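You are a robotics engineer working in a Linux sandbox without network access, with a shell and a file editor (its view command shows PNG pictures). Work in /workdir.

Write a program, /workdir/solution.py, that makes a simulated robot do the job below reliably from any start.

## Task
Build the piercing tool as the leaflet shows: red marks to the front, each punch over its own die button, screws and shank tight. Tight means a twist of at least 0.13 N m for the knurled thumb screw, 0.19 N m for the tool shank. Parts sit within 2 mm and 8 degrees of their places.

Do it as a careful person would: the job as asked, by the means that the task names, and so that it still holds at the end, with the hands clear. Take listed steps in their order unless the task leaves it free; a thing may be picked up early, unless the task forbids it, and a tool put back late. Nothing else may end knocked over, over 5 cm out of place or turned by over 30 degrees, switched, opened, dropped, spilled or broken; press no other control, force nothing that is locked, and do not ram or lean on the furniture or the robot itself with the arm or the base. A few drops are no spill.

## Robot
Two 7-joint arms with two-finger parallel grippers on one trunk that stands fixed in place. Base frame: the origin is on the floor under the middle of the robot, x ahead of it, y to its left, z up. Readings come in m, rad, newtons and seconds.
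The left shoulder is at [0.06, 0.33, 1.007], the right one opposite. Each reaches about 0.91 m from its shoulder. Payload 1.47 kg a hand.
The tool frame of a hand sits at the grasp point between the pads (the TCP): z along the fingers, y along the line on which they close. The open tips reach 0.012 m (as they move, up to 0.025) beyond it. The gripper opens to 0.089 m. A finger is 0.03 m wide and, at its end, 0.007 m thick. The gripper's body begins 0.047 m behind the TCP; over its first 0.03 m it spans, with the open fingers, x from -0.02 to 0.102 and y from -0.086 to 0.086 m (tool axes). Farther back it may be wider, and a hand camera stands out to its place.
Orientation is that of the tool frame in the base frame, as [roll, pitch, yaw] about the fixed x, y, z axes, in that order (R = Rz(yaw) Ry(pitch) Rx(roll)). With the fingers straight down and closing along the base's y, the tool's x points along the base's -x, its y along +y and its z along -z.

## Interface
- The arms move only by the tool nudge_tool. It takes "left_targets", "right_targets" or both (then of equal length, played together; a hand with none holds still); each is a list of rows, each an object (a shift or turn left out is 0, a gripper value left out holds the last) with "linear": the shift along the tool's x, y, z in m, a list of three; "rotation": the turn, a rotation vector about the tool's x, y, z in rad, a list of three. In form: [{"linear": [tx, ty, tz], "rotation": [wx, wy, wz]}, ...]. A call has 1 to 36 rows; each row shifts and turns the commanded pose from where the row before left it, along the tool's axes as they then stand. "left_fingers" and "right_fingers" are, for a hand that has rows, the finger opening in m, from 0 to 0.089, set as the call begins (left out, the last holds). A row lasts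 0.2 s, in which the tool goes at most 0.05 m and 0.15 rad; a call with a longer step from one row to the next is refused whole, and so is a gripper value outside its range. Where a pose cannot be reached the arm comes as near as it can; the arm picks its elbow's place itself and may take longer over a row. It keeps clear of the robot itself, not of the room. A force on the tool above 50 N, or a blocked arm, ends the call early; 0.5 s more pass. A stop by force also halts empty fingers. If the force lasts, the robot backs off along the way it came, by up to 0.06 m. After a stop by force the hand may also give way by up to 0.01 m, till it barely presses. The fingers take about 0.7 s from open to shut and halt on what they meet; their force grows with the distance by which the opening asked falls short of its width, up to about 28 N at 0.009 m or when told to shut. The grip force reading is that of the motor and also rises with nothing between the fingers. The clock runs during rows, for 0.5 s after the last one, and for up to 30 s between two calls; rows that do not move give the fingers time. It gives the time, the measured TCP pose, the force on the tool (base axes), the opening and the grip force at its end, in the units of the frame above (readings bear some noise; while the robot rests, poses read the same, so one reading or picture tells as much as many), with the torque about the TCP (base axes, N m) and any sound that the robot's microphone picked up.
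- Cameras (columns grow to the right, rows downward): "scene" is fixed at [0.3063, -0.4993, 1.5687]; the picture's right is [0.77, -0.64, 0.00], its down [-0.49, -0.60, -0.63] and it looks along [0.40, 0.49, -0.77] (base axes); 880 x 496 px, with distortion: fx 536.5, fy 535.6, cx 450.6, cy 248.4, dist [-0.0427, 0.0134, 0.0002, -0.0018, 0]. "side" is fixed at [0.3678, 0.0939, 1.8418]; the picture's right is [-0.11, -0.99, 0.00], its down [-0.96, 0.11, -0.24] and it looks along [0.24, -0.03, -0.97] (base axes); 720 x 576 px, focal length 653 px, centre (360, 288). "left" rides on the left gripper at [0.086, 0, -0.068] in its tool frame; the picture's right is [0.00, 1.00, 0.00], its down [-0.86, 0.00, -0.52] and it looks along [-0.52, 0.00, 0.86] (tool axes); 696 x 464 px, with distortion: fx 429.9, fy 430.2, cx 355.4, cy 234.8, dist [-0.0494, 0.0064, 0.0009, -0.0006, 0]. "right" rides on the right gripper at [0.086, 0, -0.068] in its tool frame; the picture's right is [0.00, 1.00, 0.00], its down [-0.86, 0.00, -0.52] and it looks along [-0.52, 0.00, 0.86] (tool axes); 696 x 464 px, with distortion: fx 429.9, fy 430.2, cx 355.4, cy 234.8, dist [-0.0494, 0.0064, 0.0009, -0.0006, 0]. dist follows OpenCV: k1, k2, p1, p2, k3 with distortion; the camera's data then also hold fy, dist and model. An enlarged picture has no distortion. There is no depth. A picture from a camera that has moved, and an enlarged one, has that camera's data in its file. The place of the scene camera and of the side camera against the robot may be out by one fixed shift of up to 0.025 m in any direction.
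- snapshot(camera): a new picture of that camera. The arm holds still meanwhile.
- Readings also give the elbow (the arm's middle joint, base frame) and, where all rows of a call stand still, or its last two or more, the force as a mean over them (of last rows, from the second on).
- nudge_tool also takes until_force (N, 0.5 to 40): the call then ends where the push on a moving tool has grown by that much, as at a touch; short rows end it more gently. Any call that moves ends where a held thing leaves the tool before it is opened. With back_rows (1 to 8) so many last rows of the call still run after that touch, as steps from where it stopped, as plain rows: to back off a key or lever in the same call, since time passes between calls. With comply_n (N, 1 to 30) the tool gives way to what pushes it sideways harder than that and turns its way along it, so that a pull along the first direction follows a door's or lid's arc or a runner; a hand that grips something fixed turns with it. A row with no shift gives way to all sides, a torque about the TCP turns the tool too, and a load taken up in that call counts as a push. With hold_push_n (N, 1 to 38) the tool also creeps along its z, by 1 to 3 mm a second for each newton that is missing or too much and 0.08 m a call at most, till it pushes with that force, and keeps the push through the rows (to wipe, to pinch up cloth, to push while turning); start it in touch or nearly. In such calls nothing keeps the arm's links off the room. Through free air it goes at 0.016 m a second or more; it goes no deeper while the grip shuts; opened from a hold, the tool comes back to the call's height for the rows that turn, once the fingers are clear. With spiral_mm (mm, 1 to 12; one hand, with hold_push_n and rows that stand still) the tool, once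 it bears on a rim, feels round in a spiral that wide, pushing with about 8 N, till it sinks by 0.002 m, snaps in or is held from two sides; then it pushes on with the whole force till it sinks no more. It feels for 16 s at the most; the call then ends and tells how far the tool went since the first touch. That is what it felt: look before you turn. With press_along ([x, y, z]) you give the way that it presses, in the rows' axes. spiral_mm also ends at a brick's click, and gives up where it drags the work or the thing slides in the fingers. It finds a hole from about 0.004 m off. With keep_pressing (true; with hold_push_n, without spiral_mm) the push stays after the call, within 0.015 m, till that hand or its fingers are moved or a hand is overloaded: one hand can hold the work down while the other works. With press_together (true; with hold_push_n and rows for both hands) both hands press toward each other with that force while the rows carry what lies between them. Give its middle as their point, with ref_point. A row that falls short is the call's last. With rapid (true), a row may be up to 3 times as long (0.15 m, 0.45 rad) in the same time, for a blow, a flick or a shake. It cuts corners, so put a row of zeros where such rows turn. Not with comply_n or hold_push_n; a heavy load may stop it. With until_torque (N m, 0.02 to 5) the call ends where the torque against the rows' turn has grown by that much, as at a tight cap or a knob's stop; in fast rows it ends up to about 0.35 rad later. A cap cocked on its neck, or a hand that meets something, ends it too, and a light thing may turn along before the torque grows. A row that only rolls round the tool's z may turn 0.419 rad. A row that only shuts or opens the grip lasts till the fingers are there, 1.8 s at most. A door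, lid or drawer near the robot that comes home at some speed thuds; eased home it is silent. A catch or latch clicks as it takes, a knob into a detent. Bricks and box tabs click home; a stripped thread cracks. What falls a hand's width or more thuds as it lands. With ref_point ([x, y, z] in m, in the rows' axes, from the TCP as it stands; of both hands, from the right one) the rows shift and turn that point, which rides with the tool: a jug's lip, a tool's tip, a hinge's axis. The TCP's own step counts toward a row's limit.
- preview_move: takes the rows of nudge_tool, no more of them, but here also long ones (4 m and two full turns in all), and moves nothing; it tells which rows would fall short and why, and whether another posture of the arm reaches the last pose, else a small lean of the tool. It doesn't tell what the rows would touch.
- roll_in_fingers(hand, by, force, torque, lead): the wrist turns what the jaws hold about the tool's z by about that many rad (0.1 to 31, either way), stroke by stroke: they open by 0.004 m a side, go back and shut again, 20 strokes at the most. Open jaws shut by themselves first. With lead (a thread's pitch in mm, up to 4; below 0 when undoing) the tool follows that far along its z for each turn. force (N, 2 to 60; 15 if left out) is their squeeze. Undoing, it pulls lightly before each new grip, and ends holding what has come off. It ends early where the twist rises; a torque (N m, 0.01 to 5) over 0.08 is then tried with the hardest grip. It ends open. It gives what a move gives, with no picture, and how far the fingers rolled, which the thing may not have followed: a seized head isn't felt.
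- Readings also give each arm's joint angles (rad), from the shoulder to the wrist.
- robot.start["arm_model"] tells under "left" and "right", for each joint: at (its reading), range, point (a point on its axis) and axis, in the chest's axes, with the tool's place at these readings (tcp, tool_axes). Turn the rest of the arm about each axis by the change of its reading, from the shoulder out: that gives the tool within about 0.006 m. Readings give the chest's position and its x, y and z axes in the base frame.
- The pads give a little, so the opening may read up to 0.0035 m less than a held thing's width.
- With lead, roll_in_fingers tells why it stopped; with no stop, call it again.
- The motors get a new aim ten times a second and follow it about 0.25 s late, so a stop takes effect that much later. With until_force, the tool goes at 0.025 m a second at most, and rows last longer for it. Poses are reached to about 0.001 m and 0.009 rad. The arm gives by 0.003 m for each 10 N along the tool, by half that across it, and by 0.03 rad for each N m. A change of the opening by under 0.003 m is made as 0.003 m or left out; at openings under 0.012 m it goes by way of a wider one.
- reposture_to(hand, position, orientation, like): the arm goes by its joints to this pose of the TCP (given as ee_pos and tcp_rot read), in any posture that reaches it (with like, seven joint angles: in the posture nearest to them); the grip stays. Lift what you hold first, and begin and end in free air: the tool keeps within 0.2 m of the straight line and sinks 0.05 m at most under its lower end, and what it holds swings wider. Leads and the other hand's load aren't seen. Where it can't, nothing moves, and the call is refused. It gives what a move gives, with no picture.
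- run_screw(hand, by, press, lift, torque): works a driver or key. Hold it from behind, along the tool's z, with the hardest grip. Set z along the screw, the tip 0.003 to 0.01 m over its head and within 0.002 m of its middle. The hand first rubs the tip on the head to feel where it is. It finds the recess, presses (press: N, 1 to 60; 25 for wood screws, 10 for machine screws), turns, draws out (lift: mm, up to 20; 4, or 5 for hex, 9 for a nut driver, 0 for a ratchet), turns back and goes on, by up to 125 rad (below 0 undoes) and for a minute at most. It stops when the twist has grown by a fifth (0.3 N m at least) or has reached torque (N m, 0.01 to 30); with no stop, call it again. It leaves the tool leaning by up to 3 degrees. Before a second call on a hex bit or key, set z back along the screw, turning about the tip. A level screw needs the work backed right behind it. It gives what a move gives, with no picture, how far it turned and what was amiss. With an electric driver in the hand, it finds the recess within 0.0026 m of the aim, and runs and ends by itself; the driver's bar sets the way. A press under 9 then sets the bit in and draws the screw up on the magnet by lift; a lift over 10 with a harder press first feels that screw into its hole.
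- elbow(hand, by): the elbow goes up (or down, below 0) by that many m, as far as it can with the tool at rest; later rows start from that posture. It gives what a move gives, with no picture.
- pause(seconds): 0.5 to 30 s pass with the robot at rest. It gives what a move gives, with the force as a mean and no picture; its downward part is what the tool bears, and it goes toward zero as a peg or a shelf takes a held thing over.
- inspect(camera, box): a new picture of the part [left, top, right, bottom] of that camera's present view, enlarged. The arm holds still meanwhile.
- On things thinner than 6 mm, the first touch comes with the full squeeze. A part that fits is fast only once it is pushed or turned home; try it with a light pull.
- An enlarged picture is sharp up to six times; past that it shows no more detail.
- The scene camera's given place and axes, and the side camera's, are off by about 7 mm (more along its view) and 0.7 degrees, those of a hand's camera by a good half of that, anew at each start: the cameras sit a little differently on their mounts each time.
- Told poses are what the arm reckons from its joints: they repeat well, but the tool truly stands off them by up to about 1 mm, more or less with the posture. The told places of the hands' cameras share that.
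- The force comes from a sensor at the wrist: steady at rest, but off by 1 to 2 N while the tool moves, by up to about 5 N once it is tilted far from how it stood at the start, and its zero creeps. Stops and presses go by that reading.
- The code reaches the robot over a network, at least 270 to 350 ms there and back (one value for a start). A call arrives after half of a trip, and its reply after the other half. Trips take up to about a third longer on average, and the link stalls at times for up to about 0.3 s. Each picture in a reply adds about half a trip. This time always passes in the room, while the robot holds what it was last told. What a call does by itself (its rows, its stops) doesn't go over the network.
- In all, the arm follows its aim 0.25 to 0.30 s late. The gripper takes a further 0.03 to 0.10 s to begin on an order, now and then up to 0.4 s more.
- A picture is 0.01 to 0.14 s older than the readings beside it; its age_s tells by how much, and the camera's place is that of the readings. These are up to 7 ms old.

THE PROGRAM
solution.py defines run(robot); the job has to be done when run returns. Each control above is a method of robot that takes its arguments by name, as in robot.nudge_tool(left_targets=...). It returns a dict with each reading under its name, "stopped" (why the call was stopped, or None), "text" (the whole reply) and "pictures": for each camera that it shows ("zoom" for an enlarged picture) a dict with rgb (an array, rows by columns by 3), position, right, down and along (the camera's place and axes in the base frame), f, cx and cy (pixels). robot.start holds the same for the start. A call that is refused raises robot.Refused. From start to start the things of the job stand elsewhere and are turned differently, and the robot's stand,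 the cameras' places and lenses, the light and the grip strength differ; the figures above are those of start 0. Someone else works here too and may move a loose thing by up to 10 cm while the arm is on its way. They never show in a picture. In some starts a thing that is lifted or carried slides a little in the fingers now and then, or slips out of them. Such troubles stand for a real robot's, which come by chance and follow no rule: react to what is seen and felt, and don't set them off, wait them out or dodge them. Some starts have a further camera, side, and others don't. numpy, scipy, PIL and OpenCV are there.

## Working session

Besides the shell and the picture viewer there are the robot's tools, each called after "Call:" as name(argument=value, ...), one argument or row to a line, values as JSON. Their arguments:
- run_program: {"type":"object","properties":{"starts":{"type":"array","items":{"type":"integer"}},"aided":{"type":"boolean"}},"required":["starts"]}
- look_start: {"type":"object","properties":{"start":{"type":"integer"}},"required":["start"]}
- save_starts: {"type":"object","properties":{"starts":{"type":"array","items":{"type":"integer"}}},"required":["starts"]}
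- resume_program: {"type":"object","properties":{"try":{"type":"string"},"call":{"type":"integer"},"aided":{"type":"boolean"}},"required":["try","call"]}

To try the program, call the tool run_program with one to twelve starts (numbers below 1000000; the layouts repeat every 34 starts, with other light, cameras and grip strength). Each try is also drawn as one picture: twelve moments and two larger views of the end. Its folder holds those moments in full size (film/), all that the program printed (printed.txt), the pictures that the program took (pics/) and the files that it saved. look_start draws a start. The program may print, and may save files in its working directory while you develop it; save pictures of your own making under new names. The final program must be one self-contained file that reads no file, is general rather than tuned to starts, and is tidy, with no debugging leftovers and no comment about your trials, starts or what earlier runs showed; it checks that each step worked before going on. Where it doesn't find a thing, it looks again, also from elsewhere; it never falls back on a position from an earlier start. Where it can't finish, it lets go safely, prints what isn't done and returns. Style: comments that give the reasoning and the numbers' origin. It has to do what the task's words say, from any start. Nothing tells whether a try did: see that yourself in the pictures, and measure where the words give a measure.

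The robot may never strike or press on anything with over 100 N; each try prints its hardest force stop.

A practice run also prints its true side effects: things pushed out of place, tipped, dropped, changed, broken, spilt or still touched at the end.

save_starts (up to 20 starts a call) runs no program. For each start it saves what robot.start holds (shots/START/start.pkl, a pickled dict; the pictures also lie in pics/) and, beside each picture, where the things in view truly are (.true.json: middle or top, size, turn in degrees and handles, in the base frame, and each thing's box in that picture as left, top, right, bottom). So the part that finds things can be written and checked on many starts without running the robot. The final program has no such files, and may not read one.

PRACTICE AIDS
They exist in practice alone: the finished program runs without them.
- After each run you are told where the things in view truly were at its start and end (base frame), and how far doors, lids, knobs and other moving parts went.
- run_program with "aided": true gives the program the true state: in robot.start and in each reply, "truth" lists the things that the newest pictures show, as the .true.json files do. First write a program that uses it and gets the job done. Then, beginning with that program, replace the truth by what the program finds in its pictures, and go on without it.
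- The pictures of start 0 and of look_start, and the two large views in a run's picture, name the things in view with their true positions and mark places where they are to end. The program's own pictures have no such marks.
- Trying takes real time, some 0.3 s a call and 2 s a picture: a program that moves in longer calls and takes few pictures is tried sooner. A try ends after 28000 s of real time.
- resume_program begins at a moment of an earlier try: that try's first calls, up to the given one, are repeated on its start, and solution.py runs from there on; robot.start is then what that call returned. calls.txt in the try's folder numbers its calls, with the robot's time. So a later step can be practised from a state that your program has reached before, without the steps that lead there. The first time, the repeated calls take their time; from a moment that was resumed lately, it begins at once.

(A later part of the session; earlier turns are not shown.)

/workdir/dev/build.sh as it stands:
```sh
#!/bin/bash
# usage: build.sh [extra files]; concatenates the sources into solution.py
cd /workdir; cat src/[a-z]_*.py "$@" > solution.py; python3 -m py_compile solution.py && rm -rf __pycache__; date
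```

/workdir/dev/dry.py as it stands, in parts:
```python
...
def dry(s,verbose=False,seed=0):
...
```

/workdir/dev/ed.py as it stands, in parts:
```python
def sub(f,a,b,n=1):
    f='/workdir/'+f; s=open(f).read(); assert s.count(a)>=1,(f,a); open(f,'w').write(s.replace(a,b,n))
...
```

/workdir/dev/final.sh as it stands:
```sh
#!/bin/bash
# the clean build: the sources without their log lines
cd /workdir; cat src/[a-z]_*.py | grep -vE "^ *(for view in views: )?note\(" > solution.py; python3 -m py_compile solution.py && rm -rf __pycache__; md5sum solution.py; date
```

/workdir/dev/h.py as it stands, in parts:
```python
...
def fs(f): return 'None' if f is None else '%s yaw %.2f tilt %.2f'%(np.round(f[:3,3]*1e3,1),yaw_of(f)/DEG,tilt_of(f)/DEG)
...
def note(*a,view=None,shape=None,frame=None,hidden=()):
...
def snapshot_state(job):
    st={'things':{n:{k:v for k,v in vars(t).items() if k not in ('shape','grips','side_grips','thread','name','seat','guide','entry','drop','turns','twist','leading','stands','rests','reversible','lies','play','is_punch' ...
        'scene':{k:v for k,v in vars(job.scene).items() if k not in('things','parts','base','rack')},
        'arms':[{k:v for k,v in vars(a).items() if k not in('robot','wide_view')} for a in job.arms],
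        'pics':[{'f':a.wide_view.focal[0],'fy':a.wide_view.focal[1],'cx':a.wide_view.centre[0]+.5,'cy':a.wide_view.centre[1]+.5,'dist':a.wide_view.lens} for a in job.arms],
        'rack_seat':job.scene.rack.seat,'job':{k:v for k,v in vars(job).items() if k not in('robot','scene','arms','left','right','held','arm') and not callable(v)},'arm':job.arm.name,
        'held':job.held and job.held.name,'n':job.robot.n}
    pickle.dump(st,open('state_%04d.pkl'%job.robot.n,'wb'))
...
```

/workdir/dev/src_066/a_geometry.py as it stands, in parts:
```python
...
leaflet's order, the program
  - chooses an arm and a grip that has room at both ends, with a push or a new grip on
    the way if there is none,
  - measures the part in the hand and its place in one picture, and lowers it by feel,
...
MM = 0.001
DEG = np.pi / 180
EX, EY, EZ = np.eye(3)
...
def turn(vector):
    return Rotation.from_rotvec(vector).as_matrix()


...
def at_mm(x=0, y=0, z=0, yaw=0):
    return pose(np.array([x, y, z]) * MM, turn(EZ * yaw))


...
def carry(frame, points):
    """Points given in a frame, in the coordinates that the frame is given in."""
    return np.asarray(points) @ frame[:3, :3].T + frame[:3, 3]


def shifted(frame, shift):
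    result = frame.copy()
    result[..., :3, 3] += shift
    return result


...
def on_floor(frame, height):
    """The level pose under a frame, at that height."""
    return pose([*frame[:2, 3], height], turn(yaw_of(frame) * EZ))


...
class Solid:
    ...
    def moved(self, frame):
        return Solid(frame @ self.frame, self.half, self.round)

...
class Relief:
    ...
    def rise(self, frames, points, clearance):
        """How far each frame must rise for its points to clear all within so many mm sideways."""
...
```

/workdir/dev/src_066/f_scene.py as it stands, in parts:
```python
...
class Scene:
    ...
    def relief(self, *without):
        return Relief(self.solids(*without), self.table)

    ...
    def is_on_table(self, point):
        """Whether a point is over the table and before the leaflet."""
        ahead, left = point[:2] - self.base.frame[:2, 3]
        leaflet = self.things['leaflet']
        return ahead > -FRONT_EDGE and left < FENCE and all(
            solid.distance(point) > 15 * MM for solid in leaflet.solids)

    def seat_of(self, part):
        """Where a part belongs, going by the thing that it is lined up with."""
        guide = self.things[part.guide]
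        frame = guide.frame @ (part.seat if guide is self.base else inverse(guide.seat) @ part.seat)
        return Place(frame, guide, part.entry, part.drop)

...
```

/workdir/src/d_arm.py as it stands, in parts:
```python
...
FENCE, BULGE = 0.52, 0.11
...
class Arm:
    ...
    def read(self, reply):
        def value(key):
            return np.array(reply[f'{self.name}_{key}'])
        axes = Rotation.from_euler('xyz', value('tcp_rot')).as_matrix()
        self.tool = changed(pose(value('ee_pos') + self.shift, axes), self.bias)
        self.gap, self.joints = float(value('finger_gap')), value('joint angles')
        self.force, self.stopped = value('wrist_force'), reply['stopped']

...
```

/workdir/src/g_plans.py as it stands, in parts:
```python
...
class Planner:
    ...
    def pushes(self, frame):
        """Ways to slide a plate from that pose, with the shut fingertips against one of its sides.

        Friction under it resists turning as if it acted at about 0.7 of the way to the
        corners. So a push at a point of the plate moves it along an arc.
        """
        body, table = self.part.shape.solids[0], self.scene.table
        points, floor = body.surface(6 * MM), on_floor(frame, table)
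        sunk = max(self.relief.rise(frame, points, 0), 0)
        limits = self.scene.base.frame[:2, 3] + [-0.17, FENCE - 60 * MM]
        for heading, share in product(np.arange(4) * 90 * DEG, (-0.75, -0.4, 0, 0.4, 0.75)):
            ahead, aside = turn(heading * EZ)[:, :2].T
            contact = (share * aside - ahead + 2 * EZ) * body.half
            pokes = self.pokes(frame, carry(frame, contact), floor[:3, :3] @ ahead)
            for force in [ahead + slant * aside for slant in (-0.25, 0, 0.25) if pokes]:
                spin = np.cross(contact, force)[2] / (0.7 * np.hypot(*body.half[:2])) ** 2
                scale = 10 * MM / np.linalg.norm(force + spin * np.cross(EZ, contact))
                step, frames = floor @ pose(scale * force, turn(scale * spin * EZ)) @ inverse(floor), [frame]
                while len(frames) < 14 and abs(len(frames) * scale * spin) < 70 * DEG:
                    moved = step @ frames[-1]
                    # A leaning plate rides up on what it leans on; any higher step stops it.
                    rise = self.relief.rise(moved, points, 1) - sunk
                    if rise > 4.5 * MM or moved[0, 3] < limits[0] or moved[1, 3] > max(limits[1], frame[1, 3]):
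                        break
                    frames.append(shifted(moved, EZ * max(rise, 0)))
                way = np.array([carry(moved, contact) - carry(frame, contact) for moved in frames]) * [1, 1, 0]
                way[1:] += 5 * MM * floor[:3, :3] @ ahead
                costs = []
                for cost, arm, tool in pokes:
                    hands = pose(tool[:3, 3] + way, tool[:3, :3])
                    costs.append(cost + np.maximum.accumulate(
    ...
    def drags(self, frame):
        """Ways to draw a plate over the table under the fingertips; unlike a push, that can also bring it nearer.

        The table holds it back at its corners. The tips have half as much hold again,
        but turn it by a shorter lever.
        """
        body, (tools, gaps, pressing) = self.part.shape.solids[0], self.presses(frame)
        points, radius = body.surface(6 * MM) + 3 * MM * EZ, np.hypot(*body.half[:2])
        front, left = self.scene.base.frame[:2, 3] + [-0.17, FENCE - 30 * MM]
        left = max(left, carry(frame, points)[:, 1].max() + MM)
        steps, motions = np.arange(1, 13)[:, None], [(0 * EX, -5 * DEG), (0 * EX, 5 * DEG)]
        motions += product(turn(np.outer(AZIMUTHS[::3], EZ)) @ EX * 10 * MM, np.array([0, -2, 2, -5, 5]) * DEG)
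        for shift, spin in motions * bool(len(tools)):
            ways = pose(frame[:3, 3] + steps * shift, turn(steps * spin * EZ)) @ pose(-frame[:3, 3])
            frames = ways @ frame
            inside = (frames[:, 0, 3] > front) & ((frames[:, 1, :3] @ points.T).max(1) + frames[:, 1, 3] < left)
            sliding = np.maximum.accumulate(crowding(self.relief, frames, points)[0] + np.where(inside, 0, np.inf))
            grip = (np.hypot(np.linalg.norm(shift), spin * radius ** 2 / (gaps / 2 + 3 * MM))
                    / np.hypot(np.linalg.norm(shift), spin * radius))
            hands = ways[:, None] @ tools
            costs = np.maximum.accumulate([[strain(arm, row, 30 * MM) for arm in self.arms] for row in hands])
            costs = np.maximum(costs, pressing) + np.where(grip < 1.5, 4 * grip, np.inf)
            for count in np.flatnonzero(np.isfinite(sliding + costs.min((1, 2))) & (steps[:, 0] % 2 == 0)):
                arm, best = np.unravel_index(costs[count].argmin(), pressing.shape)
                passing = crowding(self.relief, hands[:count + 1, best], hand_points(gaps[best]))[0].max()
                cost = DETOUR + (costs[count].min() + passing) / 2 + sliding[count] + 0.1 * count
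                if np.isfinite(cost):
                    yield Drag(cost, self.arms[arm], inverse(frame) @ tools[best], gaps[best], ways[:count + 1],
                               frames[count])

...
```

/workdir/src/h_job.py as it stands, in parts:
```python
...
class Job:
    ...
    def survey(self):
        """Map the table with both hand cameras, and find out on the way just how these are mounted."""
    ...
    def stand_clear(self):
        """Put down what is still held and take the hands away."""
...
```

```bash
cd /workdir && python3 - <<'E'
exec(open('dev/ed.py').read())
sub('src/a_geometry.py',"""  - chooses an arm and a grip that has room at both ends, with a push or a new grip on
    the way if there is none,""","""  - chooses an arm and a grip that has room at both ends; if there is none, it first pushes
    or drags the part to a better place, or sets it down on the way for a new grip,""")
E
cat > dev/fuzzmove.py <<'E'
"""Dry runs in which one plate has been moved by up to 10 cm."""
import sys
args=sys.argv[1:]; sys.argv=sys.argv[:1]
__name__='x'
exec(open('/workdir/dev/dry.py').read())
_true_scene=true_scene; _fit=Job.fit_part
def trial(s,seed):
    rng=np.random.default_rng(1000*seed+s); name=rng.choice(['packing plate','die plate','stripper plate','punch holder','backing plate'],p=[.1,.3,.25,.25,.1])
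    def fit_part(self,part):
        sc=self.scene
        if part.name!=name:
            if not getattr(self,'over',0): part.frame=shifted(sc.seat_of(part).frame,-EZ*part.thread); part.seated=True
            part.done=True; return True
        rel=sc.relief(part); was=part.frame
        for _ in range(300):
            d=turn(EZ*rng.uniform(0,7))@EX*rng.uniform(0.04,0.11)
            f=shifted(on_floor(was,sc.table),d)@at_mm(yaw=rng.choice([0,0,1])*rng.uniform(-60,60)*DEG)
            c=carry(f,part.shape.hull)
            if rel.rise(f,part.shape.skin,4)<MM and all(sc.is_on_table(p) for p in c): part.frame=f; break
        print('>>',s,seed,name,fs(was),'->',fs(part.frame)); self.over=1
        return _fit(self,part)
    Job.fit_part=fit_part
    dry(s)
if args[0]=='one': trial(int(args[1]),int(args[2]))
else:
  for seed in range(int(args[0]),int(args[1])):
    for s in sorted(map(int,os.listdir('/workdir/shots'))):
        try: trial(s,seed)
        except Exception: print('EXC',traceback.format_exc()[-300:])
E
export OMP_NUM_THREADS=1 OPENBLAS_NUM_THREADS=1; timeout 100 python3 dev/fuzzmove.py 0 1 2>&1 | cut -c1-170 | head -30
```

```text
>> 0 0 stripper plate [745.  270.  748.3] yaw 30.61 tilt 10.00 -> [661.9 205.1 739.2] yaw 30.61 tilt 0.00
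0 done t 44 {'x': 2, 'reposture': 2, 'nudge': 13, 'elbow': 1} ymax [-0.2  -0.22] [] cpu 1

>> 1 0 stripper plate [692.  391.  757.2] yaw 72.00 tilt 0.00 -> [667.7 480.3 739.2] yaw 72.00 tilt 0.00
1 done t 47 {'x': 2, 'reposture': 2, 'nudge': 14} ymax [-0.13 -0.14] [] cpu 1

>> 2 0 die plate [688.  360.  756.7] yaw -74.00 tilt 0.00 -> [688.  360.  756.7] yaw -74.00 tilt 0.00
2 done t 42 {'x': 2, 'reposture': 2, 'nudge': 13} ymax [-0.19 -0.16] [] cpu 1

>> 3 0 packing plate [551.  335.  757.2] yaw -86.00 tilt 0.00 -> [551.  335.  757.2] yaw -86.00 tilt 0.00
3 done t 43 {'x': 2, 'reposture': 2, 'nudge': 13} ymax [-0.16 -0.18] [] cpu 1
    packing plate  6.2 l az0 l20 at [25  0  4] w56 d6.0 spare 233 33 tw 94 71 to [711  30 761] y0
>> 4 0 backing plate [553.  135.  757.2] yaw -94.00 tilt 0.00 -> [629.8 120.9 739.2] yaw -94.00 tilt 0.00
4 done t 80 {'x': 2, 'reposture': 2, 'nudge': 28, 'elbow': 2} ymax [-0.23 -0.18] [] cpu 3
    backing plate PUSH 22.5 l az80 l45 at [ 2 10 20] w89 d0.0 spare 250 263 tw -14 -9 to [612 111 739] y-8
>> 5 0 punch holder [891.8 406.  752.8] yaw -97.26 tilt 25.00 -> [953.4 361.3 739.2] yaw -97.26 tilt 0.00
5 done t 81 {'x': 2, 'reposture': 2, 'nudge': 28, 'elbow': 2} ymax [-0.15 -0.16] [] cpu 4
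    punch holder PUSH 22.1 l az100 l53 at [51 -3 25] w60 d0.0 spare 9 45 tw -10 12 to [923 309 739] y-19
>> 6 0 stripper plate [816.   75.  739.2] yaw 104.00 tilt 0.00 -> [818.3  26.4 739.2] yaw 104.00 tilt 0.00
6 done t 107 {'x': 2, 'reposture': 2, 'nudge': 39, 'elbow': 1} ymax [-0.13 -0.18] [] cpu 6
    stripper plate PUSH 20.8 l az-110 l45 at [-3 -9 24] w89 d0.0 spare 44 41 tw -30 -55 to [818  66 739] y-146
    stripper plate  11.2 l az180 l40 at [-8  0 13] w56 d0.0 spare 33 310 tw 55 64 to [576 280 757] y-135
>> 7 0 stripper plate [784.  210.  739.2] yaw 166.00 tilt 0.00 -> [823.8 203.2 739.2] yaw 166.00 tilt 0.00
7 done t 70 {'x': 2, 'reposture': 2, 'nudge': 24, 'elbow': 1} ymax [-0.12 -0.15] [] cpu 3
    stripper plate  10.6 l az180 l25 at [-14   0  10] w56 d0.0 spare 41 239 tw 6 73 to [586 340 757] y-150
>> 8 0 die plate [638.  414.  756.7] yaw -98.00 tilt 0.00 -> [638.  414.  756.7] yaw -98.00 tilt 0.00
8 done t 43 {'x': 2, 'reposture': 2, 'nudge': 13} ymax [-0.28 -0.23] [] cpu 1

>> 9 0 punch holder [741.  129.1 744.7] yaw 180.00 tilt 14.00 -> [809.  212.3 739.2] yaw 180.00 tilt 0.00
9 done t 44 {'x': 2, 'reposture': 2, 'nudge': 13, 'elbow': 1} ymax [-0.12 -0.16] [] cpu 1
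```

```bash
cd /workdir && export OMP_NUM_THREADS=1 OPENBLAS_NUM_THREADS=1; (nohup nice python3 dev/fuzzmove.py 0 10 > /tmp/fuzzmove.txt 2>&1 &) ; dev/final.sh && python3 dev/lint.py && rm -rf dev/src_074 && cp -r src dev/src_074 && awk 'length>120' solution.py | wc -l
```

```text
157c2d9c1f7fb311cb1abb91d00b8c60  solution.py
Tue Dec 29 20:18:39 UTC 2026
undefined []
0
```

Call:
run_program(
  starts=[25,26,27],
)

```text
start 25: the program ran to its end; ended at 2058 s after 952 calls; force stops 0; side effects: none; picture: runs/074_start25/film.png
truly, at the start (base frame, m): packing plate middle [0.629, 0.382, 0.761], turned -95.0 degrees; die plate middle [0.739, 0.36, 0.764], turned 90.0 degrees; stripper plate middle [0.563, 0.213, 0.746], turned 2.0 degrees; punch holder middle [0.82, 0.107, 0.757], turned -86.0 degrees; backing plate middle [0.557, 0.034, 0.762], turned -85.0 degrees; round die button middle [0.559, -0.145, 0.77], turned -88.0 degrees; round punch middle [0.618, -0.143, 0.772], turned -88.0 degrees; square die button middle [0.561, -0.195, 0.77], turned -88.0 degrees; square punch middle [0.62, -0.193, 0.772], turned -88.0 degrees; oblong die button middle [0.563, -0.245, 0.77], turned -88.0 degrees; oblong punch middle [0.622, -0.243, 0.772], turned -88.0 degrees; triangular die button middle [0.565, -0.295, 0.77], turned -88.0 degrees; triangular punch middle [0.624, -0.293, 0.772], turned -88.0 degrees; dowel pin middle [0.673, -0.141, 0.769], turned -88.0 degrees; die spring middle [0.733, -0.139, 0.792], turned -88.0 degrees; dowel pin middle [0.675, -0.191, 0.769], turned -88.0 degrees
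truly, at the end (base frame, m): packing plate middle [0.711, 0.03, 0.765], turned -90.0 degrees; die plate middle [0.711, 0.03, 0.774], turned -90.0 degrees; stripper plate middle [0.712, 0.03, 0.787], turned -90.0 degrees; punch holder middle [0.711, 0.03, 0.835], turned -90.0 degrees; backing plate middle [0.711, 0.03, 0.842], turned -90.0 degrees; round die button middle [0.713, 0.074, 0.774], turned -90.0 degrees; round punch middle [0.712, 0.073, 0.812], turned -89.0 degrees; square die button middle [0.712, 0.051, 0.774], turned -90.0 degrees; square punch middle [0.711, 0.05, 0.812], turned -90.0 degrees; oblong die button middle [0.712, 0.011, 0.774], turned -89.0 degrees; oblong punch middle [0.711, 0.01, 0.812], turned -90.0 degrees; triangular die button middle [0.712, -0.012, 0.774], turned -90.0 degrees; triangular punch middle [0.711, -0.013, 0.812], turned -91.0 degrees; die spring middle [0.712, 0.108, 0.79], turned -120.0 degrees; dowel pin middle [0.73, -0.019, 0.774], turned -124.0 degrees; die spring middle [0.711, -0.048, 0.79], turned -90.0 degrees
stripper plate: it has moved in the fingers
stripper plate: it has moved in the fingers
stripper plate: it slipped out of the fingers
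square punch: it slipped out of the fingers
The piercing tool is built.

start 26: the program ran to its end; ended at 2206 s after 995 calls; force stops 0; side effects: none; picture: runs/074_start26/film.png
truly, at the start (base frame, m): packing plate middle [0.561, 0.308, 0.761], turned -78.0 degrees; die plate middle [0.823, 0.101, 0.746], turned -119.0 degrees; stripper plate middle [0.842, 0.389, 0.759], turned -153.0 degrees; punch holder middle [0.664, 0.29, 0.775], turned 105.0 degrees; backing plate middle [0.561, 0.066, 0.762], turned -110.0 degrees; round die button middle [0.595, -0.191, 0.77], turned -105.0 degrees; round punch middle [0.652, -0.207, 0.772], turned -105.0 degrees; square die button middle [0.582, -0.24, 0.77], turned -105.0 degrees; square punch middle [0.639, -0.255, 0.772], turned -105.0 degrees; oblong die button middle [0.569, -0.288, 0.77], turned -105.0 degrees; oblong punch middle [0.626, -0.303, 0.772], turned -105.0 degrees; triangular die button middle [0.556, -0.336, 0.77], turned -105.0 degrees; triangular punch middle [0.613, -0.352, 0.772], turned -105.0 degrees; dowel pin middle [0.705, -0.221, 0.769], turned -105.0 degrees; die spring middle [0.763, -0.236, 0.792], turned -105.0 degrees; dowel pin middle [0.692, -0.269, 0.769], turned -105.0 degrees
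truly, at the end (base frame, m): packing plate middle [0.711, 0.03, 0.765], turned -90.0 degrees; die plate middle [0.711, 0.03, 0.774], turned -90.0 degrees; stripper plate middle [0.711, 0.031, 0.787], turned -90.0 degrees; punch holder middle [0.711, 0.03, 0.835], turned -90.0 degrees; backing plate middle [0.711, 0.03, 0.842], turned -90.0 degrees; round die button middle [0.712, 0.073, 0.774], turned -90.0 degrees; round punch middle [0.712, 0.073, 0.812], turned -89.0 degrees; square die button middle [0.712, 0.051, 0.774], turned -89.0 degrees; square punch middle [0.711, 0.05, 0.812], turned -88.0 degrees; oblong die button middle [0.712, 0.011, 0.774], turned -91.0 degrees; oblong punch middle [0.711, 0.01, 0.812], turned -90.0 degrees; triangular die button middle [0.712, -0.013, 0.774], turned -90.0 degrees; triangular punch middle [0.711, -0.013, 0.812], turned -91.0 degrees; dowel pin middle [0.692, 0.061, 0.774], turned -101.0 degrees; die spring middle [0.712, 0.108, 0.79], turned -87.0 degrees; dowel pin middle [0.73, -0.019, 0.774], turned -146.0 degrees
die plate: it has moved in the fingers
right thumb screw: it has moved in the fingers
tool shank: it slipped out of the fingers
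tool shank: it cannot be made out between the fingers
The piercing tool is built.

start 27: the program ran to its end; ended at 2006 s after 930 calls; force stops 0; side effects: none; picture: runs/074_start27/film.png
truly, at the start (base frame, m): packing plate middle [0.644, 0.365, 0.761], turned -89.0 degrees; die plate middle [0.694, 0.216, 0.746], turned -173.0 degrees; stripper plate middle [0.76, 0.393, 0.762], turned 147.0 degrees; punch holder middle [0.904, 0.418, 0.775], turned 113.0 degrees; backing plate middle [0.544, 0.039, 0.762], turned -99.0 degrees; round die button middle [0.596, -0.147, 0.77], turned -94.0 degrees; round punch middle [0.655, -0.151, 0.772], turned -94.0 degrees; square die button middle [0.592, -0.197, 0.77], turned -94.0 degrees; square punch middle [0.651, -0.201, 0.772], turned -94.0 degrees; oblong die button middle [0.589, -0.246, 0.77], turned -94.0 degrees; oblong punch middle [0.648, -0.251, 0.772], turned -94.0 degrees; triangular die button middle [0.585, -0.296, 0.77], turned -94.0 degrees; triangular punch middle [0.644, -0.301, 0.772], turned -94.0 degrees; dowel pin middle [0.71, -0.155, 0.769], turned -94.0 degrees; die spring middle [0.77, -0.16, 0.792], turned -94.0 degrees; dowel pin middle [0.706, -0.205, 0.769], turned -94.0 degrees
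truly, at the end (base frame, m): packing plate middle [0.711, 0.03, 0.765], turned -90.0 degrees; die plate middle [0.711, 0.03, 0.774], turned -90.0 degrees; stripper plate middle [0.711, 0.03, 0.787], turned -90.0 degrees; punch holder middle [0.711, 0.03, 0.835], turned -90.0 degrees; backing plate middle [0.711, 0.03, 0.842], turned -90.0 degrees; round die button middle [0.712, 0.073, 0.774], turned -89.0 degrees; round punch middle [0.712, 0.073, 0.812], turned -93.0 degrees; square die button middle [0.712, 0.05, 0.774], turned -90.0 degrees; square punch middle [0.712, 0.05, 0.812], turned -90.0 degrees; oblong die button middle [0.712, 0.01, 0.774], turned -90.0 degrees; oblong punch middle [0.711, 0.01, 0.812], turned -91.0 degrees; triangular die button middle [0.712, -0.013, 0.774], turned -90.0 degrees; triangular punch middle [0.711, -0.013, 0.812], turned -90.0 degrees; dowel pin middle [0.692, 0.061, 0.773], turned -89.0 degrees; die spring middle [0.712, 0.108, 0.79], turned -88.0 degrees; dowel pin middle [0.73, -0.019, 0.773], turned -93.0 degrees
round die button: the right hand did not get where it should (None)
round die button: it has moved in the fingers
The piercing tool is built.
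```

View /workdir/runs/074_start26/film.png

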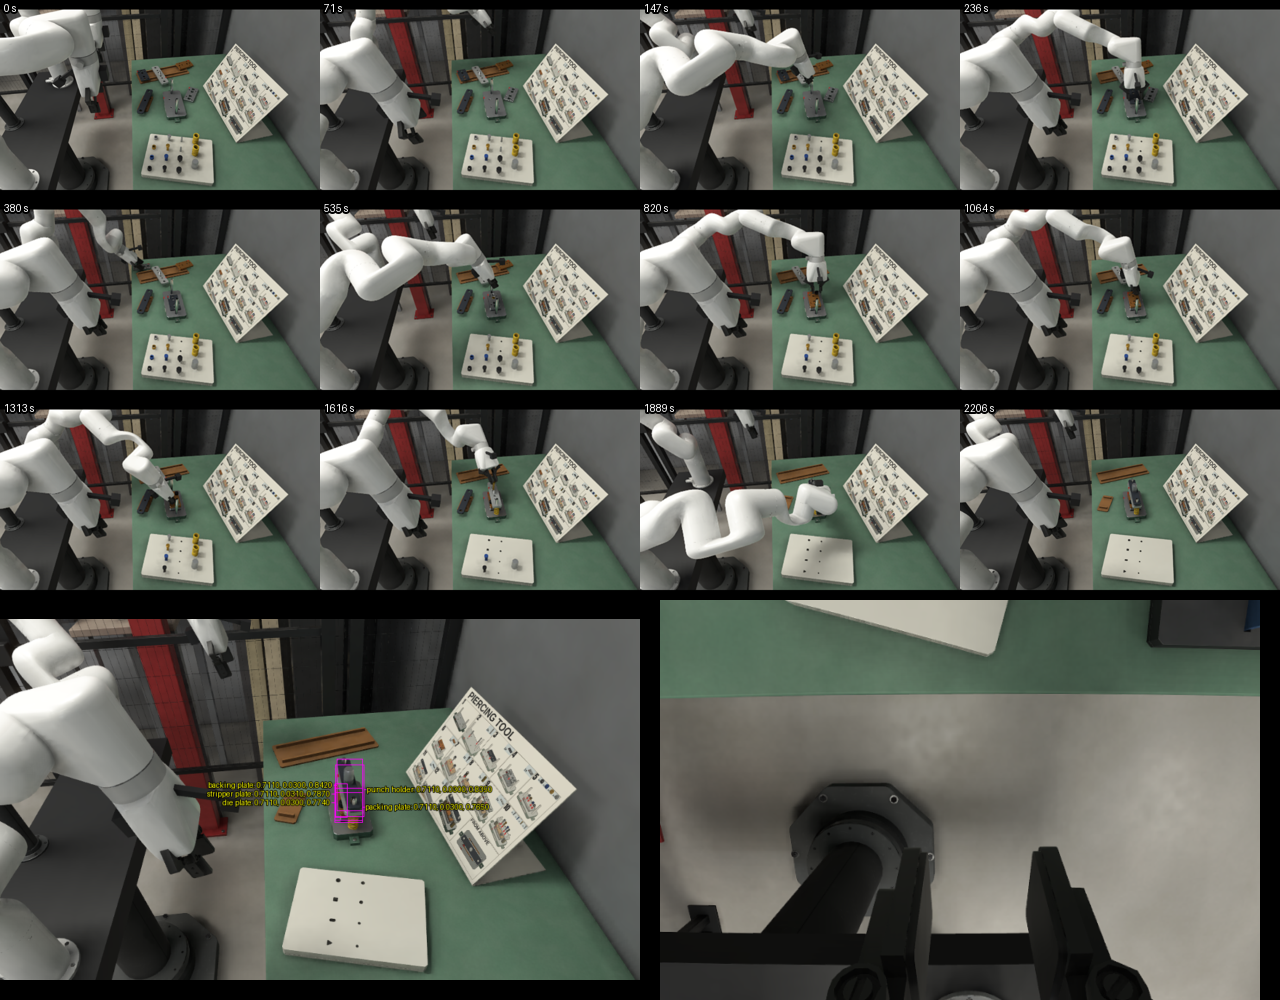

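```bash
cd /workdir; grep -c ">>" /tmp/fuzzmove.txt; grep -B1 -A3 -E "FAILED|EXC" /tmp/fuzzmove.txt | grep -v "^--" | cut -c1-150 | head -80
```

```text
250
packing plate: the left hand has no way to get there
5 FAILED t 113 {'x': 2, 'reposture': 9, 'nudge': 29} ymax [-0.22 -0.18] [] cpu 13
    TROUBLE packing plate no hand can get at it
    no route [-0.2  -0.23  0.03  2.79  0.05  0.05 -0.04] [426.3 339.5 861.4] yaw 1.36 tilt 125.00
    TROUBLE packing plate the left hand has no way to get there
punch holder: no hand can get at it
6 FAILED t 88 {'x': 2, 'reposture': 2, 'nudge': 41} ymax [-0.19 -0.15] [] cpu 66
    TROUBLE punch holder no hand can get at it
    TROUBLE punch holder no hand can get at it
    TROUBLE punch holder no hand can get at it
punch holder: no hand can get at it
7 FAILED t 94 {'x': 2, 'reposture': 2, 'nudge': 41} ymax [-0.19 -0.15] [] cpu 27
    TROUBLE punch holder no hand can get at it
    TROUBLE punch holder no hand can get at it
    TROUBLE punch holder no hand can get at it
die plate: no hand can get at it
22 FAILED t 93 {'x': 2, 'reposture': 2, 'nudge': 41} ymax [-0.26 -0.19] [] cpu 21
    TROUBLE die plate no hand can get at it
    TROUBLE die plate no hand can get at it
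    TROUBLE die plate no hand can get at it
packing plate: no hand can get at it
5 FAILED t 170 {'x': 2, 'reposture': 9, 'nudge': 48} ymax [-0.22 -0.12] [] cpu 23
    TROUBLE packing plate no hand can get at it
    TROUBLE packing plate no hand can get at it
    no route [-1.6  -0.33  1.33  2.42 -2.04 -0.5   1.98] [485.2 427.  889.8] yaw 12.76 tilt 149.00
punch holder: no hand can get at it
5 FAILED t 87 {'x': 2, 'reposture': 2, 'nudge': 41} ymax [-0.19 -0.15] [] cpu 19
    TROUBLE punch holder no hand can get at it
    TROUBLE punch holder no hand can get at it
    TROUBLE punch holder no hand can get at it
packing plate: no hand can get at it
2 FAILED t 117 {'x': 2, 'reposture': 3, 'nudge': 42, 'elbow': 2} ymax [-0.13 -0.12] [] cpu 22
    TROUBLE packing plate no hand can get at it
    TROUBLE packing plate no hand can get at it
    TROUBLE packing plate no hand can get at it
backing plate: no hand can get at it
10 FAILED t 97 {'x': 2, 'reposture': 2, 'nudge': 41} ymax [-0.21 -0.27] [] cpu 17
    TROUBLE backing plate no hand can get at it
    TROUBLE backing plate no hand can get at it
    TROUBLE backing plate no hand can get at it
die plate: no hand can get at it
22 FAILED t 94 {'x': 2, 'reposture': 2, 'nudge': 41} ymax [-0.27 -0.21] [] cpu 18
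    TROUBLE die plate no hand can get at it
    TROUBLE die plate no hand can get at it
    TROUBLE die plate no hand can get at it
```

```bash
cd /workdir && python3 - <<'E'
t=open('/tmp/fuzzmove.txt').read().split('>> ')[1:]
print(len(t),sum('FAILED' in x for x in t))
for x in t:
    if 'FAILED' in x or 'TROUBLE' in x:
        L=x.split('\n'); print(L[0][:150], 'FAILED' if 'FAILED' in x else 'ok')
        if 'FAILED' not in x: print('\n'.join(l[:140] for l in L[1:8] if l.strip()))
E
```

```text
250 9
5 1 packing plate [597.  360.  757.2] yaw -89.00 tilt 0.00 -> [521.6 341.1 739.2] yaw -89.00 tilt 0.00 FAILED
6 2 punch holder [894.2 390.7 743.2] yaw -135.97 tilt 3.00 -> [989.  424.6 739.2] yaw -135.97 tilt 0.00 FAILED
7 2 punch holder [924.4 359.9 743.2] yaw 14.01 tilt 2.00 -> [1024.5  377.4  739.2] yaw 21.62 tilt 0.00 FAILED
22 2 die plate [910.  445.  738.7] yaw -91.00 tilt 0.00 -> [975.9 495.2 739.2] yaw -71.68 tilt 0.00 FAILED
5 3 packing plate [597.  360.  757.2] yaw -89.00 tilt 0.00 -> [523.  382.  739.2] yaw -89.00 tilt 0.00 FAILED
18 3 stripper plate [692.1 264.1 756.3] yaw -46.47 tilt 11.00 -> [668.9 369.1 739.2] yaw -29.13 tilt 0.00 ok
stripper plate: the left hand has no way to get there
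18 done t 134 {'x': 2, 'reposture': 4, 'nudge': 45, 'elbow': 3} ymax [-0.11 -0.11] [] cpu 8
    stripper plate  15.6 l az0 l-10 at [18  0  6] w56 d0.0 spare 59 211 tw 30 72 to [546 230 757] y0
    no route [-0.06 -0.62  0.05  2.46  0.04  1.04 -0.03] [687.9 358.5 846. ] yaw -29.13 tilt 170.00
    TROUBLE stripper plate the left hand has no way to get there
    stripper plate PUSH 20.8 l az80 l35 at [ 2 -2 22] w89 d0.0 spare 197 222 tw -66 -58 to [659 352 739] y51
    no route [ 0.33  0.16 -0.31  2.32  0.23  0.12 -0.18] [563.2 333.7 863.8] yaw 0.48 tilt 125.00
18 4 stripper plate [692.1 264.1 756.3] yaw -46.47 tilt 11.00 -> [730.7 358.5 739.2] yaw -46.47 tilt 0.00 ok
stripper plate: the left hand has no way to get there
18 done t 94 {'x': 2, 'reposture': 4, 'nudge': 30} ymax [-0.11 -0.11] [] cpu 7
    stripper plate  17.0 l az0 l-5 at [6 0 5] w56 d0.0 spare 34 63 tw 47 45 to [ 526 -110  739] y0
    no route [-0.06 -0.62  0.05  2.46  0.04  1.04 -0.03] [736.1 352.8 844.8] yaw -46.47 tilt 175.00
    TROUBLE stripper plate the left hand has no way to get there
    stripper plate  17.4 l az0 l-10 at [-12   0   6] w56 d0.0 spare 30 59 tw 47 45 to [ 526 -110  739] y0
    no route [ 0.84  0.81 -0.09  1.22 -0.06  1.24 -0.76] [ 420.  330. 1040.] yaw 0.00 tilt 165.00
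5 6 punch holder [891.8 406.  752.8] yaw -97.26 tilt 25.00 -> [992.5 428.3 739.2] yaw -97.26 tilt 0.00 FAILED
2 8 packing plate [606.  336.  757.2] yaw -74.00 tilt 0.00 -> [531.2 313.2 739.2] yaw -74.00 tilt 0.00 FAILED
10 8 backing plate [572.  100.  757.2] yaw -85.00 tilt 0.00 -> [517.5  86.3 739.2] yaw -85.00 tilt 0.00 FAILED
22 8 die plate [910.  445.  738.7] yaw -91.00 tilt 0.00 -> [998.6 428.2 739.2] yaw -91.00 tilt 0.00 FAILED
```

```bash
cd /workdir && python3 - <<'E'
exec(open('dev/ed.py').read())
f='src/g_plans.py'
sub(f,"""        limits = self.scene.base.frame[:2, 3] + [-0.17, FENCE - 60 * MM]
""","""        front, left = self.scene.base.frame[:2, 3] + [-0.17, FENCE - 60 * MM]
        front, left = min(front, frame[0, 3] - MM), max(left, frame[1, 3])
""")
sub(f,"""moved[0, 3] < limits[0] or moved[1, 3] > max(limits[1], frame[1, 3]):""","""moved[0, 3] < front or moved[1, 3] > left:""")
sub(f,"""        left = max(left, carry(frame, points)[:, 1].max() + MM)
""","""        front, left = min(front, frame[0, 3] - MM), max(left, carry(frame, points)[:, 1].max() + MM)
""")
E
export OMP_NUM_THREADS=1 OPENBLAS_NUM_THREADS=1; for a in "5 1" "5 3" "2 8" "10 8"; do timeout 140 python3 dev/fuzzmove.py one $a 2>&1 | cut -c1-150 | head -12; done
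```

```text
>> 5 1 packing plate [597.  360.  757.2] yaw -89.00 tilt 0.00 -> [521.6 341.1 739.2] yaw -89.00 tilt 0.00
5 done t 98 {'x': 2, 'reposture': 3, 'nudge': 30, 'elbow': 1} ymax [-0.15 -0.18] [(27, 'left', np.float64(0.019))] cpu 5
    packing plate PUSH 19.0 r az140 l35 at [23  8 16] w45 d0.0 spare 61 139 tw 5 -3 to [522 241 739] y1
    packing plate  6.1 l az0 l15 at [21  0  5] w56 d0.0 spare 262 27 tw 84 69 to [711  30 761] y0
    no route [-2.44 -0.96  2.14  1.7  -1.98 -1.2   0.85] [710.7  14.7 877.5] yaw -90.00 tilt 165.00
>> 5 3 packing plate [597.  360.  757.2] yaw -89.00 tilt 0.00 -> [523.  382.  739.2] yaw -89.00 tilt 0.00
5 done t 84 {'x': 2, 'reposture': 2, 'nudge': 28, 'elbow': 1} ymax [-0.13 -0.17] [] cpu 5
    packing plate PUSH 19.9 l az90 l20 at [ 0 14 13] w89 d0.0 spare 326 327 tw 7 -9 to [523 282 739] y1
    packing plate  6.3 l az0 l15 at [21  0  5] w56 d0.0 spare 263 27 tw 89 69 to [711  30 761] y0
>> 2 8 packing plate [606.  336.  757.2] yaw -74.00 tilt 0.00 -> [531.2 313.2 739.2] yaw -74.00 tilt 0.00
2 done t 98 {'x': 2, 'reposture': 3, 'nudge': 30, 'elbow': 2} ymax [-0.13 -0.16] [] cpu 5
    packing plate PUSH 20.4 r az130 l35 at [-40  -5  16] w15 d0.0 spare 44 61 tw 0 -1 to [531 293 739] y16
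    packing plate  8.3 l az180 l-20 at [4 0 7] w56 d0.0 spare 275 40 tw -99 -107 to [711  30 761] y0
    no route [ 0.6   0.17 -0.54  3.11 -0.07 -1.08  0.09] [530.3 296.5 848. ] yaw 106.00 tilt 160.00
>> 10 8 backing plate [572.  100.  757.2] yaw -85.00 tilt 0.00 -> [517.5  86.3 739.2] yaw -85.00 tilt 0.00
10 done t 80 {'x': 2, 'reposture': 2, 'nudge': 29} ymax [-0.25 -0.2 ] [] cpu 4
    backing plate PUSH 17.7 r az120 l20 at [45 12 15] w30 d0.0 spare 210 256 tw 4 -4 to [517   6 739] y5
```

```bash
cd /workdir && dev/final.sh && python3 dev/lint.py && rm -rf dev/src_075 && cp -r src dev/src_075 && awk 'length>120' solution.py | wc -l
```

```text
876b4c40e053006eef112cdbb937cecc  solution.py
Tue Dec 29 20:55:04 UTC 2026
undefined []
0
```

Call:
run_program(
  starts=[28,29,30],
)

```text
start 28: the program ran to its end; ended at 1779 s after 820 calls; force stops 0; side effects: none; picture: runs/075_start28/film.png
truly, at the start (base frame, m): packing plate middle [0.629, 0.456, 0.761], turned -105.0 degrees; die plate middle [0.713, 0.433, 0.764], turned -105.0 degrees; stripper plate middle [0.796, 0.411, 0.764], turned -105.0 degrees; punch holder middle [0.63, 0.269, 0.757], turned 5.0 degrees; backing plate middle [0.58, 0.091, 0.762], turned -93.0 degrees; round die button middle [0.547, -0.164, 0.77], turned -83.0 degrees; round punch middle [0.606, -0.156, 0.772], turned -83.0 degrees; square die button middle [0.553, -0.213, 0.77], turned -83.0 degrees; square punch middle [0.612, -0.206, 0.772], turned -83.0 degrees; oblong die button middle [0.559, -0.263, 0.77], turned -83.0 degrees; oblong punch middle [0.618, -0.256, 0.772], turned -83.0 degrees; triangular die button middle [0.565, -0.312, 0.77], turned -83.0 degrees; triangular punch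 middle [0.624, -0.305, 0.772], turned -83.0 degrees; dowel pin middle [0.66, -0.15, 0.769], turned -83.0 degrees; die spring middle [0.72, -0.143, 0.792], turned -83.0 degrees; dowel pin middle [0.666, -0.199, 0.769], turned -83.0 degrees
truly, at the end (base frame, m): packing plate middle [0.711, 0.08, 0.765], turned -90.0 degrees; die plate middle [0.712, 0.08, 0.774], turned -90.0 degrees; stripper plate middle [0.712, 0.08, 0.787], turned -90.0 degrees; punch holder middle [0.711, 0.08, 0.835], turned -90.0 degrees; backing plate middle [0.711, 0.08, 0.842], turned -90.0 degrees; round die button middle [0.713, 0.123, 0.774], turned -90.0 degrees; round punch middle [0.712, 0.123, 0.812], turned -102.0 degrees; square die button middle [0.712, 0.1, 0.774], turned -90.0 degrees; square punch middle [0.712, 0.1, 0.812], turned -90.0 degrees; oblong die button middle [0.712, 0.06, 0.774], turned -91.0 degrees; oblong punch middle [0.711, 0.06, 0.812], turned -90.0 degrees; triangular die button middle [0.712, 0.037, 0.774], turned -87.0 degrees; triangular punch middle [0.711, 0.037, 0.812], turned -90.0 degrees; dowel pin middle [0.692, 0.111, 0.774], turned -94.0 degrees; die spring middle [0.712, 0.158, 0.79], turned -90.0 degrees; dowel pin middle [0.73, 0.031, 0.774], turned -101.0 degrees
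round die button: the right hand did not get where it should (None)
The piercing tool is built.

start 29: the program ran to its end; ended at 2532 s after 1142 calls; force stops 0; side effects: none; picture: runs/075_start29/film.png
truly, at the start (base frame, m): packing plate middle [0.564, 0.368, 0.761], turned -88.0 degrees; die plate middle [0.65, 0.371, 0.764], turned -88.0 degrees; stripper plate middle [0.914, 0.345, 0.746], turned -88.0 degrees; punch holder middle [0.792, 0.157, 0.757], turned 97.0 degrees; backing plate middle [0.582, 0.148, 0.762], turned -108.0 degrees; round die button middle [0.581, -0.239, 0.77], turned -79.0 degrees; round punch middle [0.639, -0.228, 0.772], turned -79.0 degrees; square die button middle [0.591, -0.288, 0.77], turned -79.0 degrees; square punch middle [0.649, -0.277, 0.772], turned -79.0 degrees; oblong die button middle [0.6, -0.337, 0.77], turned -79.0 degrees; oblong punch middle [0.658, -0.326, 0.772], turned -79.0 degrees; triangular die button middle [0.61, -0.386, 0.77], turned -79.0 degrees; triangular punch middle [0.668, -0.375, 0.772], turned -79.0 degrees; dowel pin middle [0.693, -0.218, 0.769], turned -79.0 degrees; die spring middle [0.752, -0.206, 0.792], turned -79.0 degrees; dowel pin middle [0.703, -0.267, 0.769], turned -79.0 degrees
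truly, at the end (base frame, m): packing plate middle [0.711, 0.03, 0.765], turned -90.0 degrees; die plate middle [0.712, 0.03, 0.774], turned -90.0 degrees; stripper plate middle [0.711, 0.03, 0.787], turned -90.0 degrees; punch holder middle [0.711, 0.03, 0.835], turned -90.0 degrees; backing plate middle [0.711, 0.03, 0.842], turned -90.0 degrees; round die button middle [0.713, 0.073, 0.774], turned -89.0 degrees; round punch middle [0.711, 0.073, 0.812], turned -97.0 degrees; square die button middle [0.713, 0.05, 0.774], turned -89.0 degrees; square punch middle [0.711, 0.05, 0.812], turned -87.0 degrees; oblong die button middle [0.713, 0.01, 0.774], turned -89.0 degrees; oblong punch middle [0.711, 0.01, 0.812], turned -91.0 degrees; triangular die button middle [0.713, -0.013, 0.774], turned -92.0 degrees; triangular punch middle [0.712, -0.013, 0.812], turned -90.0 degrees; dowel pin middle [0.692, 0.061, 0.774], turned -92.0 degrees; die spring middle [0.712, 0.108, 0.79], turned -77.0 degrees; dowel pin middle [0.73, -0.019, 0.773], turned 34.0 degrees
right dowel pin: it has moved in the fingers
right dowel pin: it has moved in the fingers
right dowel pin: it has not gone right down
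stripper plate: it is not where it was
The piercing tool is built.

start 30: the program ran to its end; ended at 2374 s after 1044 calls; force stops 0; side effects: none; picture: runs/075_start30/film.png
truly, at the start (base frame, m): packing plate middle [0.573, 0.366, 0.761], turned -86.0 degrees; die plate middle [0.674, 0.2, 0.752], turned -25.0 degrees; stripper plate middle [0.81, 0.029, 0.746], turned -113.0 degrees; punch holder middle [0.755, 0.408, 0.775], turned -140.0 degrees; backing plate middle [0.555, 0.076, 0.762], turned -92.0 degrees; round die button middle [0.576, -0.142, 0.77], turned -93.0 degrees; round punch middle [0.635, -0.145, 0.772], turned -93.0 degrees; square die button middle [0.573, -0.192, 0.77], turned -93.0 degrees; square punch middle [0.632, -0.195, 0.772], turned -93.0 degrees; oblong die button middle [0.571, -0.242, 0.77], turned -93.0 degrees; oblong punch middle [0.63, -0.245, 0.772], turned -93.0 degrees; triangular die button middle [0.568, -0.292, 0.77], turned -93.0 degrees; triangular punch middle [0.627, -0.295, 0.772], turned -93.0 degrees; dowel pin middle [0.69, -0.148, 0.769], turned -93.0 degrees; die spring middle [0.75, -0.151, 0.792], turned -93.0 degrees; dowel pin middle [0.687, -0.198, 0.769], turned -93.0 degrees
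truly, at the end (base frame, m): packing plate middle [0.711, 0.03, 0.765], turned -90.0 degrees; die plate middle [0.711, 0.03, 0.774], turned -89.0 degrees; stripper plate middle [0.711, 0.03, 0.787], turned -90.0 degrees; punch holder middle [0.711, 0.03, 0.835], turned -90.0 degrees; backing plate middle [0.711, 0.03, 0.842], turned -90.0 degrees; round die button middle [0.712, 0.073, 0.774], turned -89.0 degrees; round punch middle [0.712, 0.073, 0.812], turned -85.0 degrees; square die button middle [0.712, 0.05, 0.774], turned -90.0 degrees; square punch middle [0.712, 0.05, 0.812], turned -90.0 degrees; oblong die button middle [0.712, 0.01, 0.774], turned -90.0 degrees; oblong punch middle [0.711, 0.01, 0.812], turned -90.0 degrees; triangular die button middle [0.712, -0.013, 0.774], turned -89.0 degrees; triangular punch middle [0.712, -0.013, 0.812], turned -91.0 degrees; dowel pin middle [0.692, 0.061, 0.773], turned -96.0 degrees; die spring middle [0.711, 0.108, 0.79], turned -109.0 degrees; dowel pin middle [0.73, -0.019, 0.774], turned -93.0 degrees
square die button: it slipped out of the fingers
stripper plate: it slipped out of the fingers
stripper plate: it has moved in the fingers
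The piercing tool is built.
```

```bash
cd /workdir && cat > dev/e28.py <<'E'
_travel=Job.travel
def travel(self,arm,goal,fingers=None):
    try: return _travel(self,arm,goal,fingers)
    except Trouble as t:
        note('TRAVEL',t,fs(goal),'aim',fs(arm.aim),'tool',fs(arm.tool),arm.joints,[f.name for f in traceback.extract_stack()[-4:-1]]); raise
Job.travel=travel
@guarded
def run(job):
    job.survey()
    for part in job.scene.parts[:5]:
        snapshot_state(job)
        if not job.fit_part(part): break
    job.stand_clear()
E
dev/build.sh dev/h.py dev/e28.py
```

```text
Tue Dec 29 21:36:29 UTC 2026
```

View /workdir/runs/075_start29/film.png

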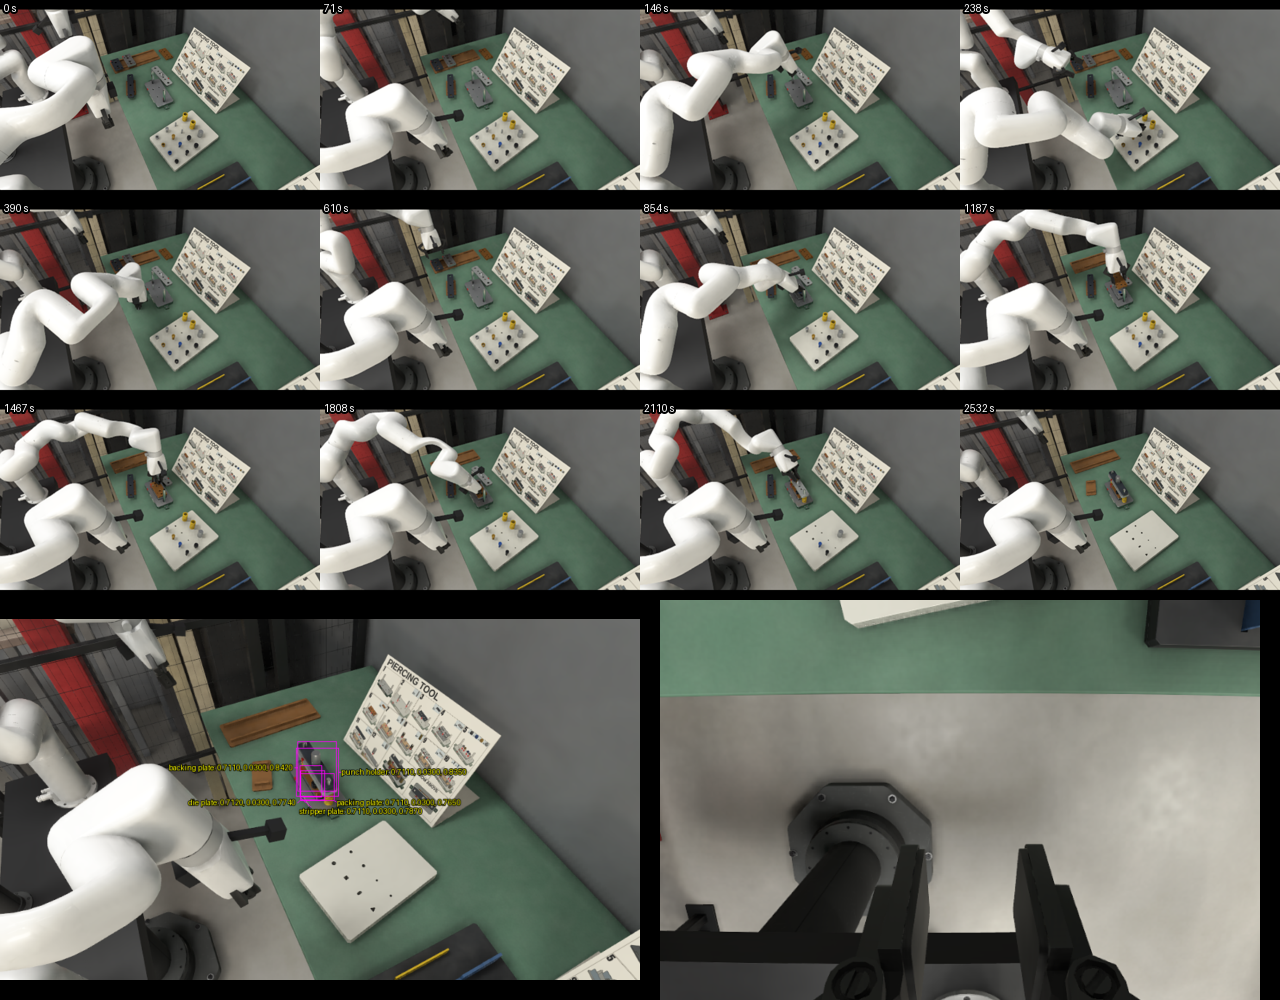

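Call:
run_program(
  starts=[28],
  aided=true,
)

```text
start 28: the program ran to its end; ended at 444 s after 191 calls; force stops 0; side effects: none; picture: runs/076_start28/film.png
truly, at the start (base frame, m): packing plate middle [0.629, 0.456, 0.761], turned -105.0 degrees; die plate middle [0.713, 0.433, 0.764], turned -105.0 degrees; stripper plate middle [0.796, 0.411, 0.764], turned -105.0 degrees; punch holder middle [0.63, 0.269, 0.757], turned 5.0 degrees; backing plate middle [0.58, 0.091, 0.762], turned -93.0 degrees; round die button middle [0.547, -0.164, 0.77], turned -83.0 degrees; round punch middle [0.606, -0.156, 0.772], turned -83.0 degrees; square die button middle [0.553, -0.213, 0.77], turned -83.0 degrees; square punch middle [0.612, -0.206, 0.772], turned -83.0 degrees; oblong die button middle [0.559, -0.263, 0.77], turned -83.0 degrees; oblong punch middle [0.618, -0.256, 0.772], turned -83.0 degrees; triangular die button middle [0.565, -0.312, 0.77], turned -83.0 degrees; triangular punch middle [0.624, -0.305, 0.772], turned -83.0 degrees; dowel pin middle [0.66, -0.15, 0.769], turned -83.0 degrees; die spring middle [0.72, -0.143, 0.792], turned -83.0 degrees; dowel pin middle [0.666, -0.199, 0.769], turned -83.0 degrees
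truly, at the end (base frame, m): packing plate middle [0.711, 0.08, 0.765], turned -90.0 degrees; die plate middle [0.712, 0.08, 0.774], turned -90.0 degrees; stripper plate middle [0.796, 0.411, 0.764], turned -105.0 degrees; punch holder middle [0.63, 0.269, 0.757], turned 5.0 degrees; backing plate middle [0.58, 0.091, 0.762], turned -93.0 degrees; round die button middle [0.713, 0.123, 0.774], turned -91.0 degrees; round punch middle [0.606, -0.156, 0.772], turned -83.0 degrees; square die button middle [0.553, -0.213, 0.77], turned -83.0 degrees; square punch middle [0.612, -0.206, 0.772], turned -83.0 degrees; oblong die button middle [0.559, -0.263, 0.77], turned -83.0 degrees; oblong punch middle [0.618, -0.256, 0.772], turned -83.0 degrees; triangular die button middle [0.565, -0.312, 0.77], turned -83.0 degrees; triangular punch middle [0.624, -0.305, 0.772], turned -83.0 degrees; dowel pin middle [0.693, 0.111, 0.774], turned -90.0 degrees; die spring middle [0.72, -0.143, 0.792], turned -83.0 degrees; dowel pin middle [0.73, 0.031, 0.774], turned -102.0 degrees
packing plate: it slipped out of the fingers
```

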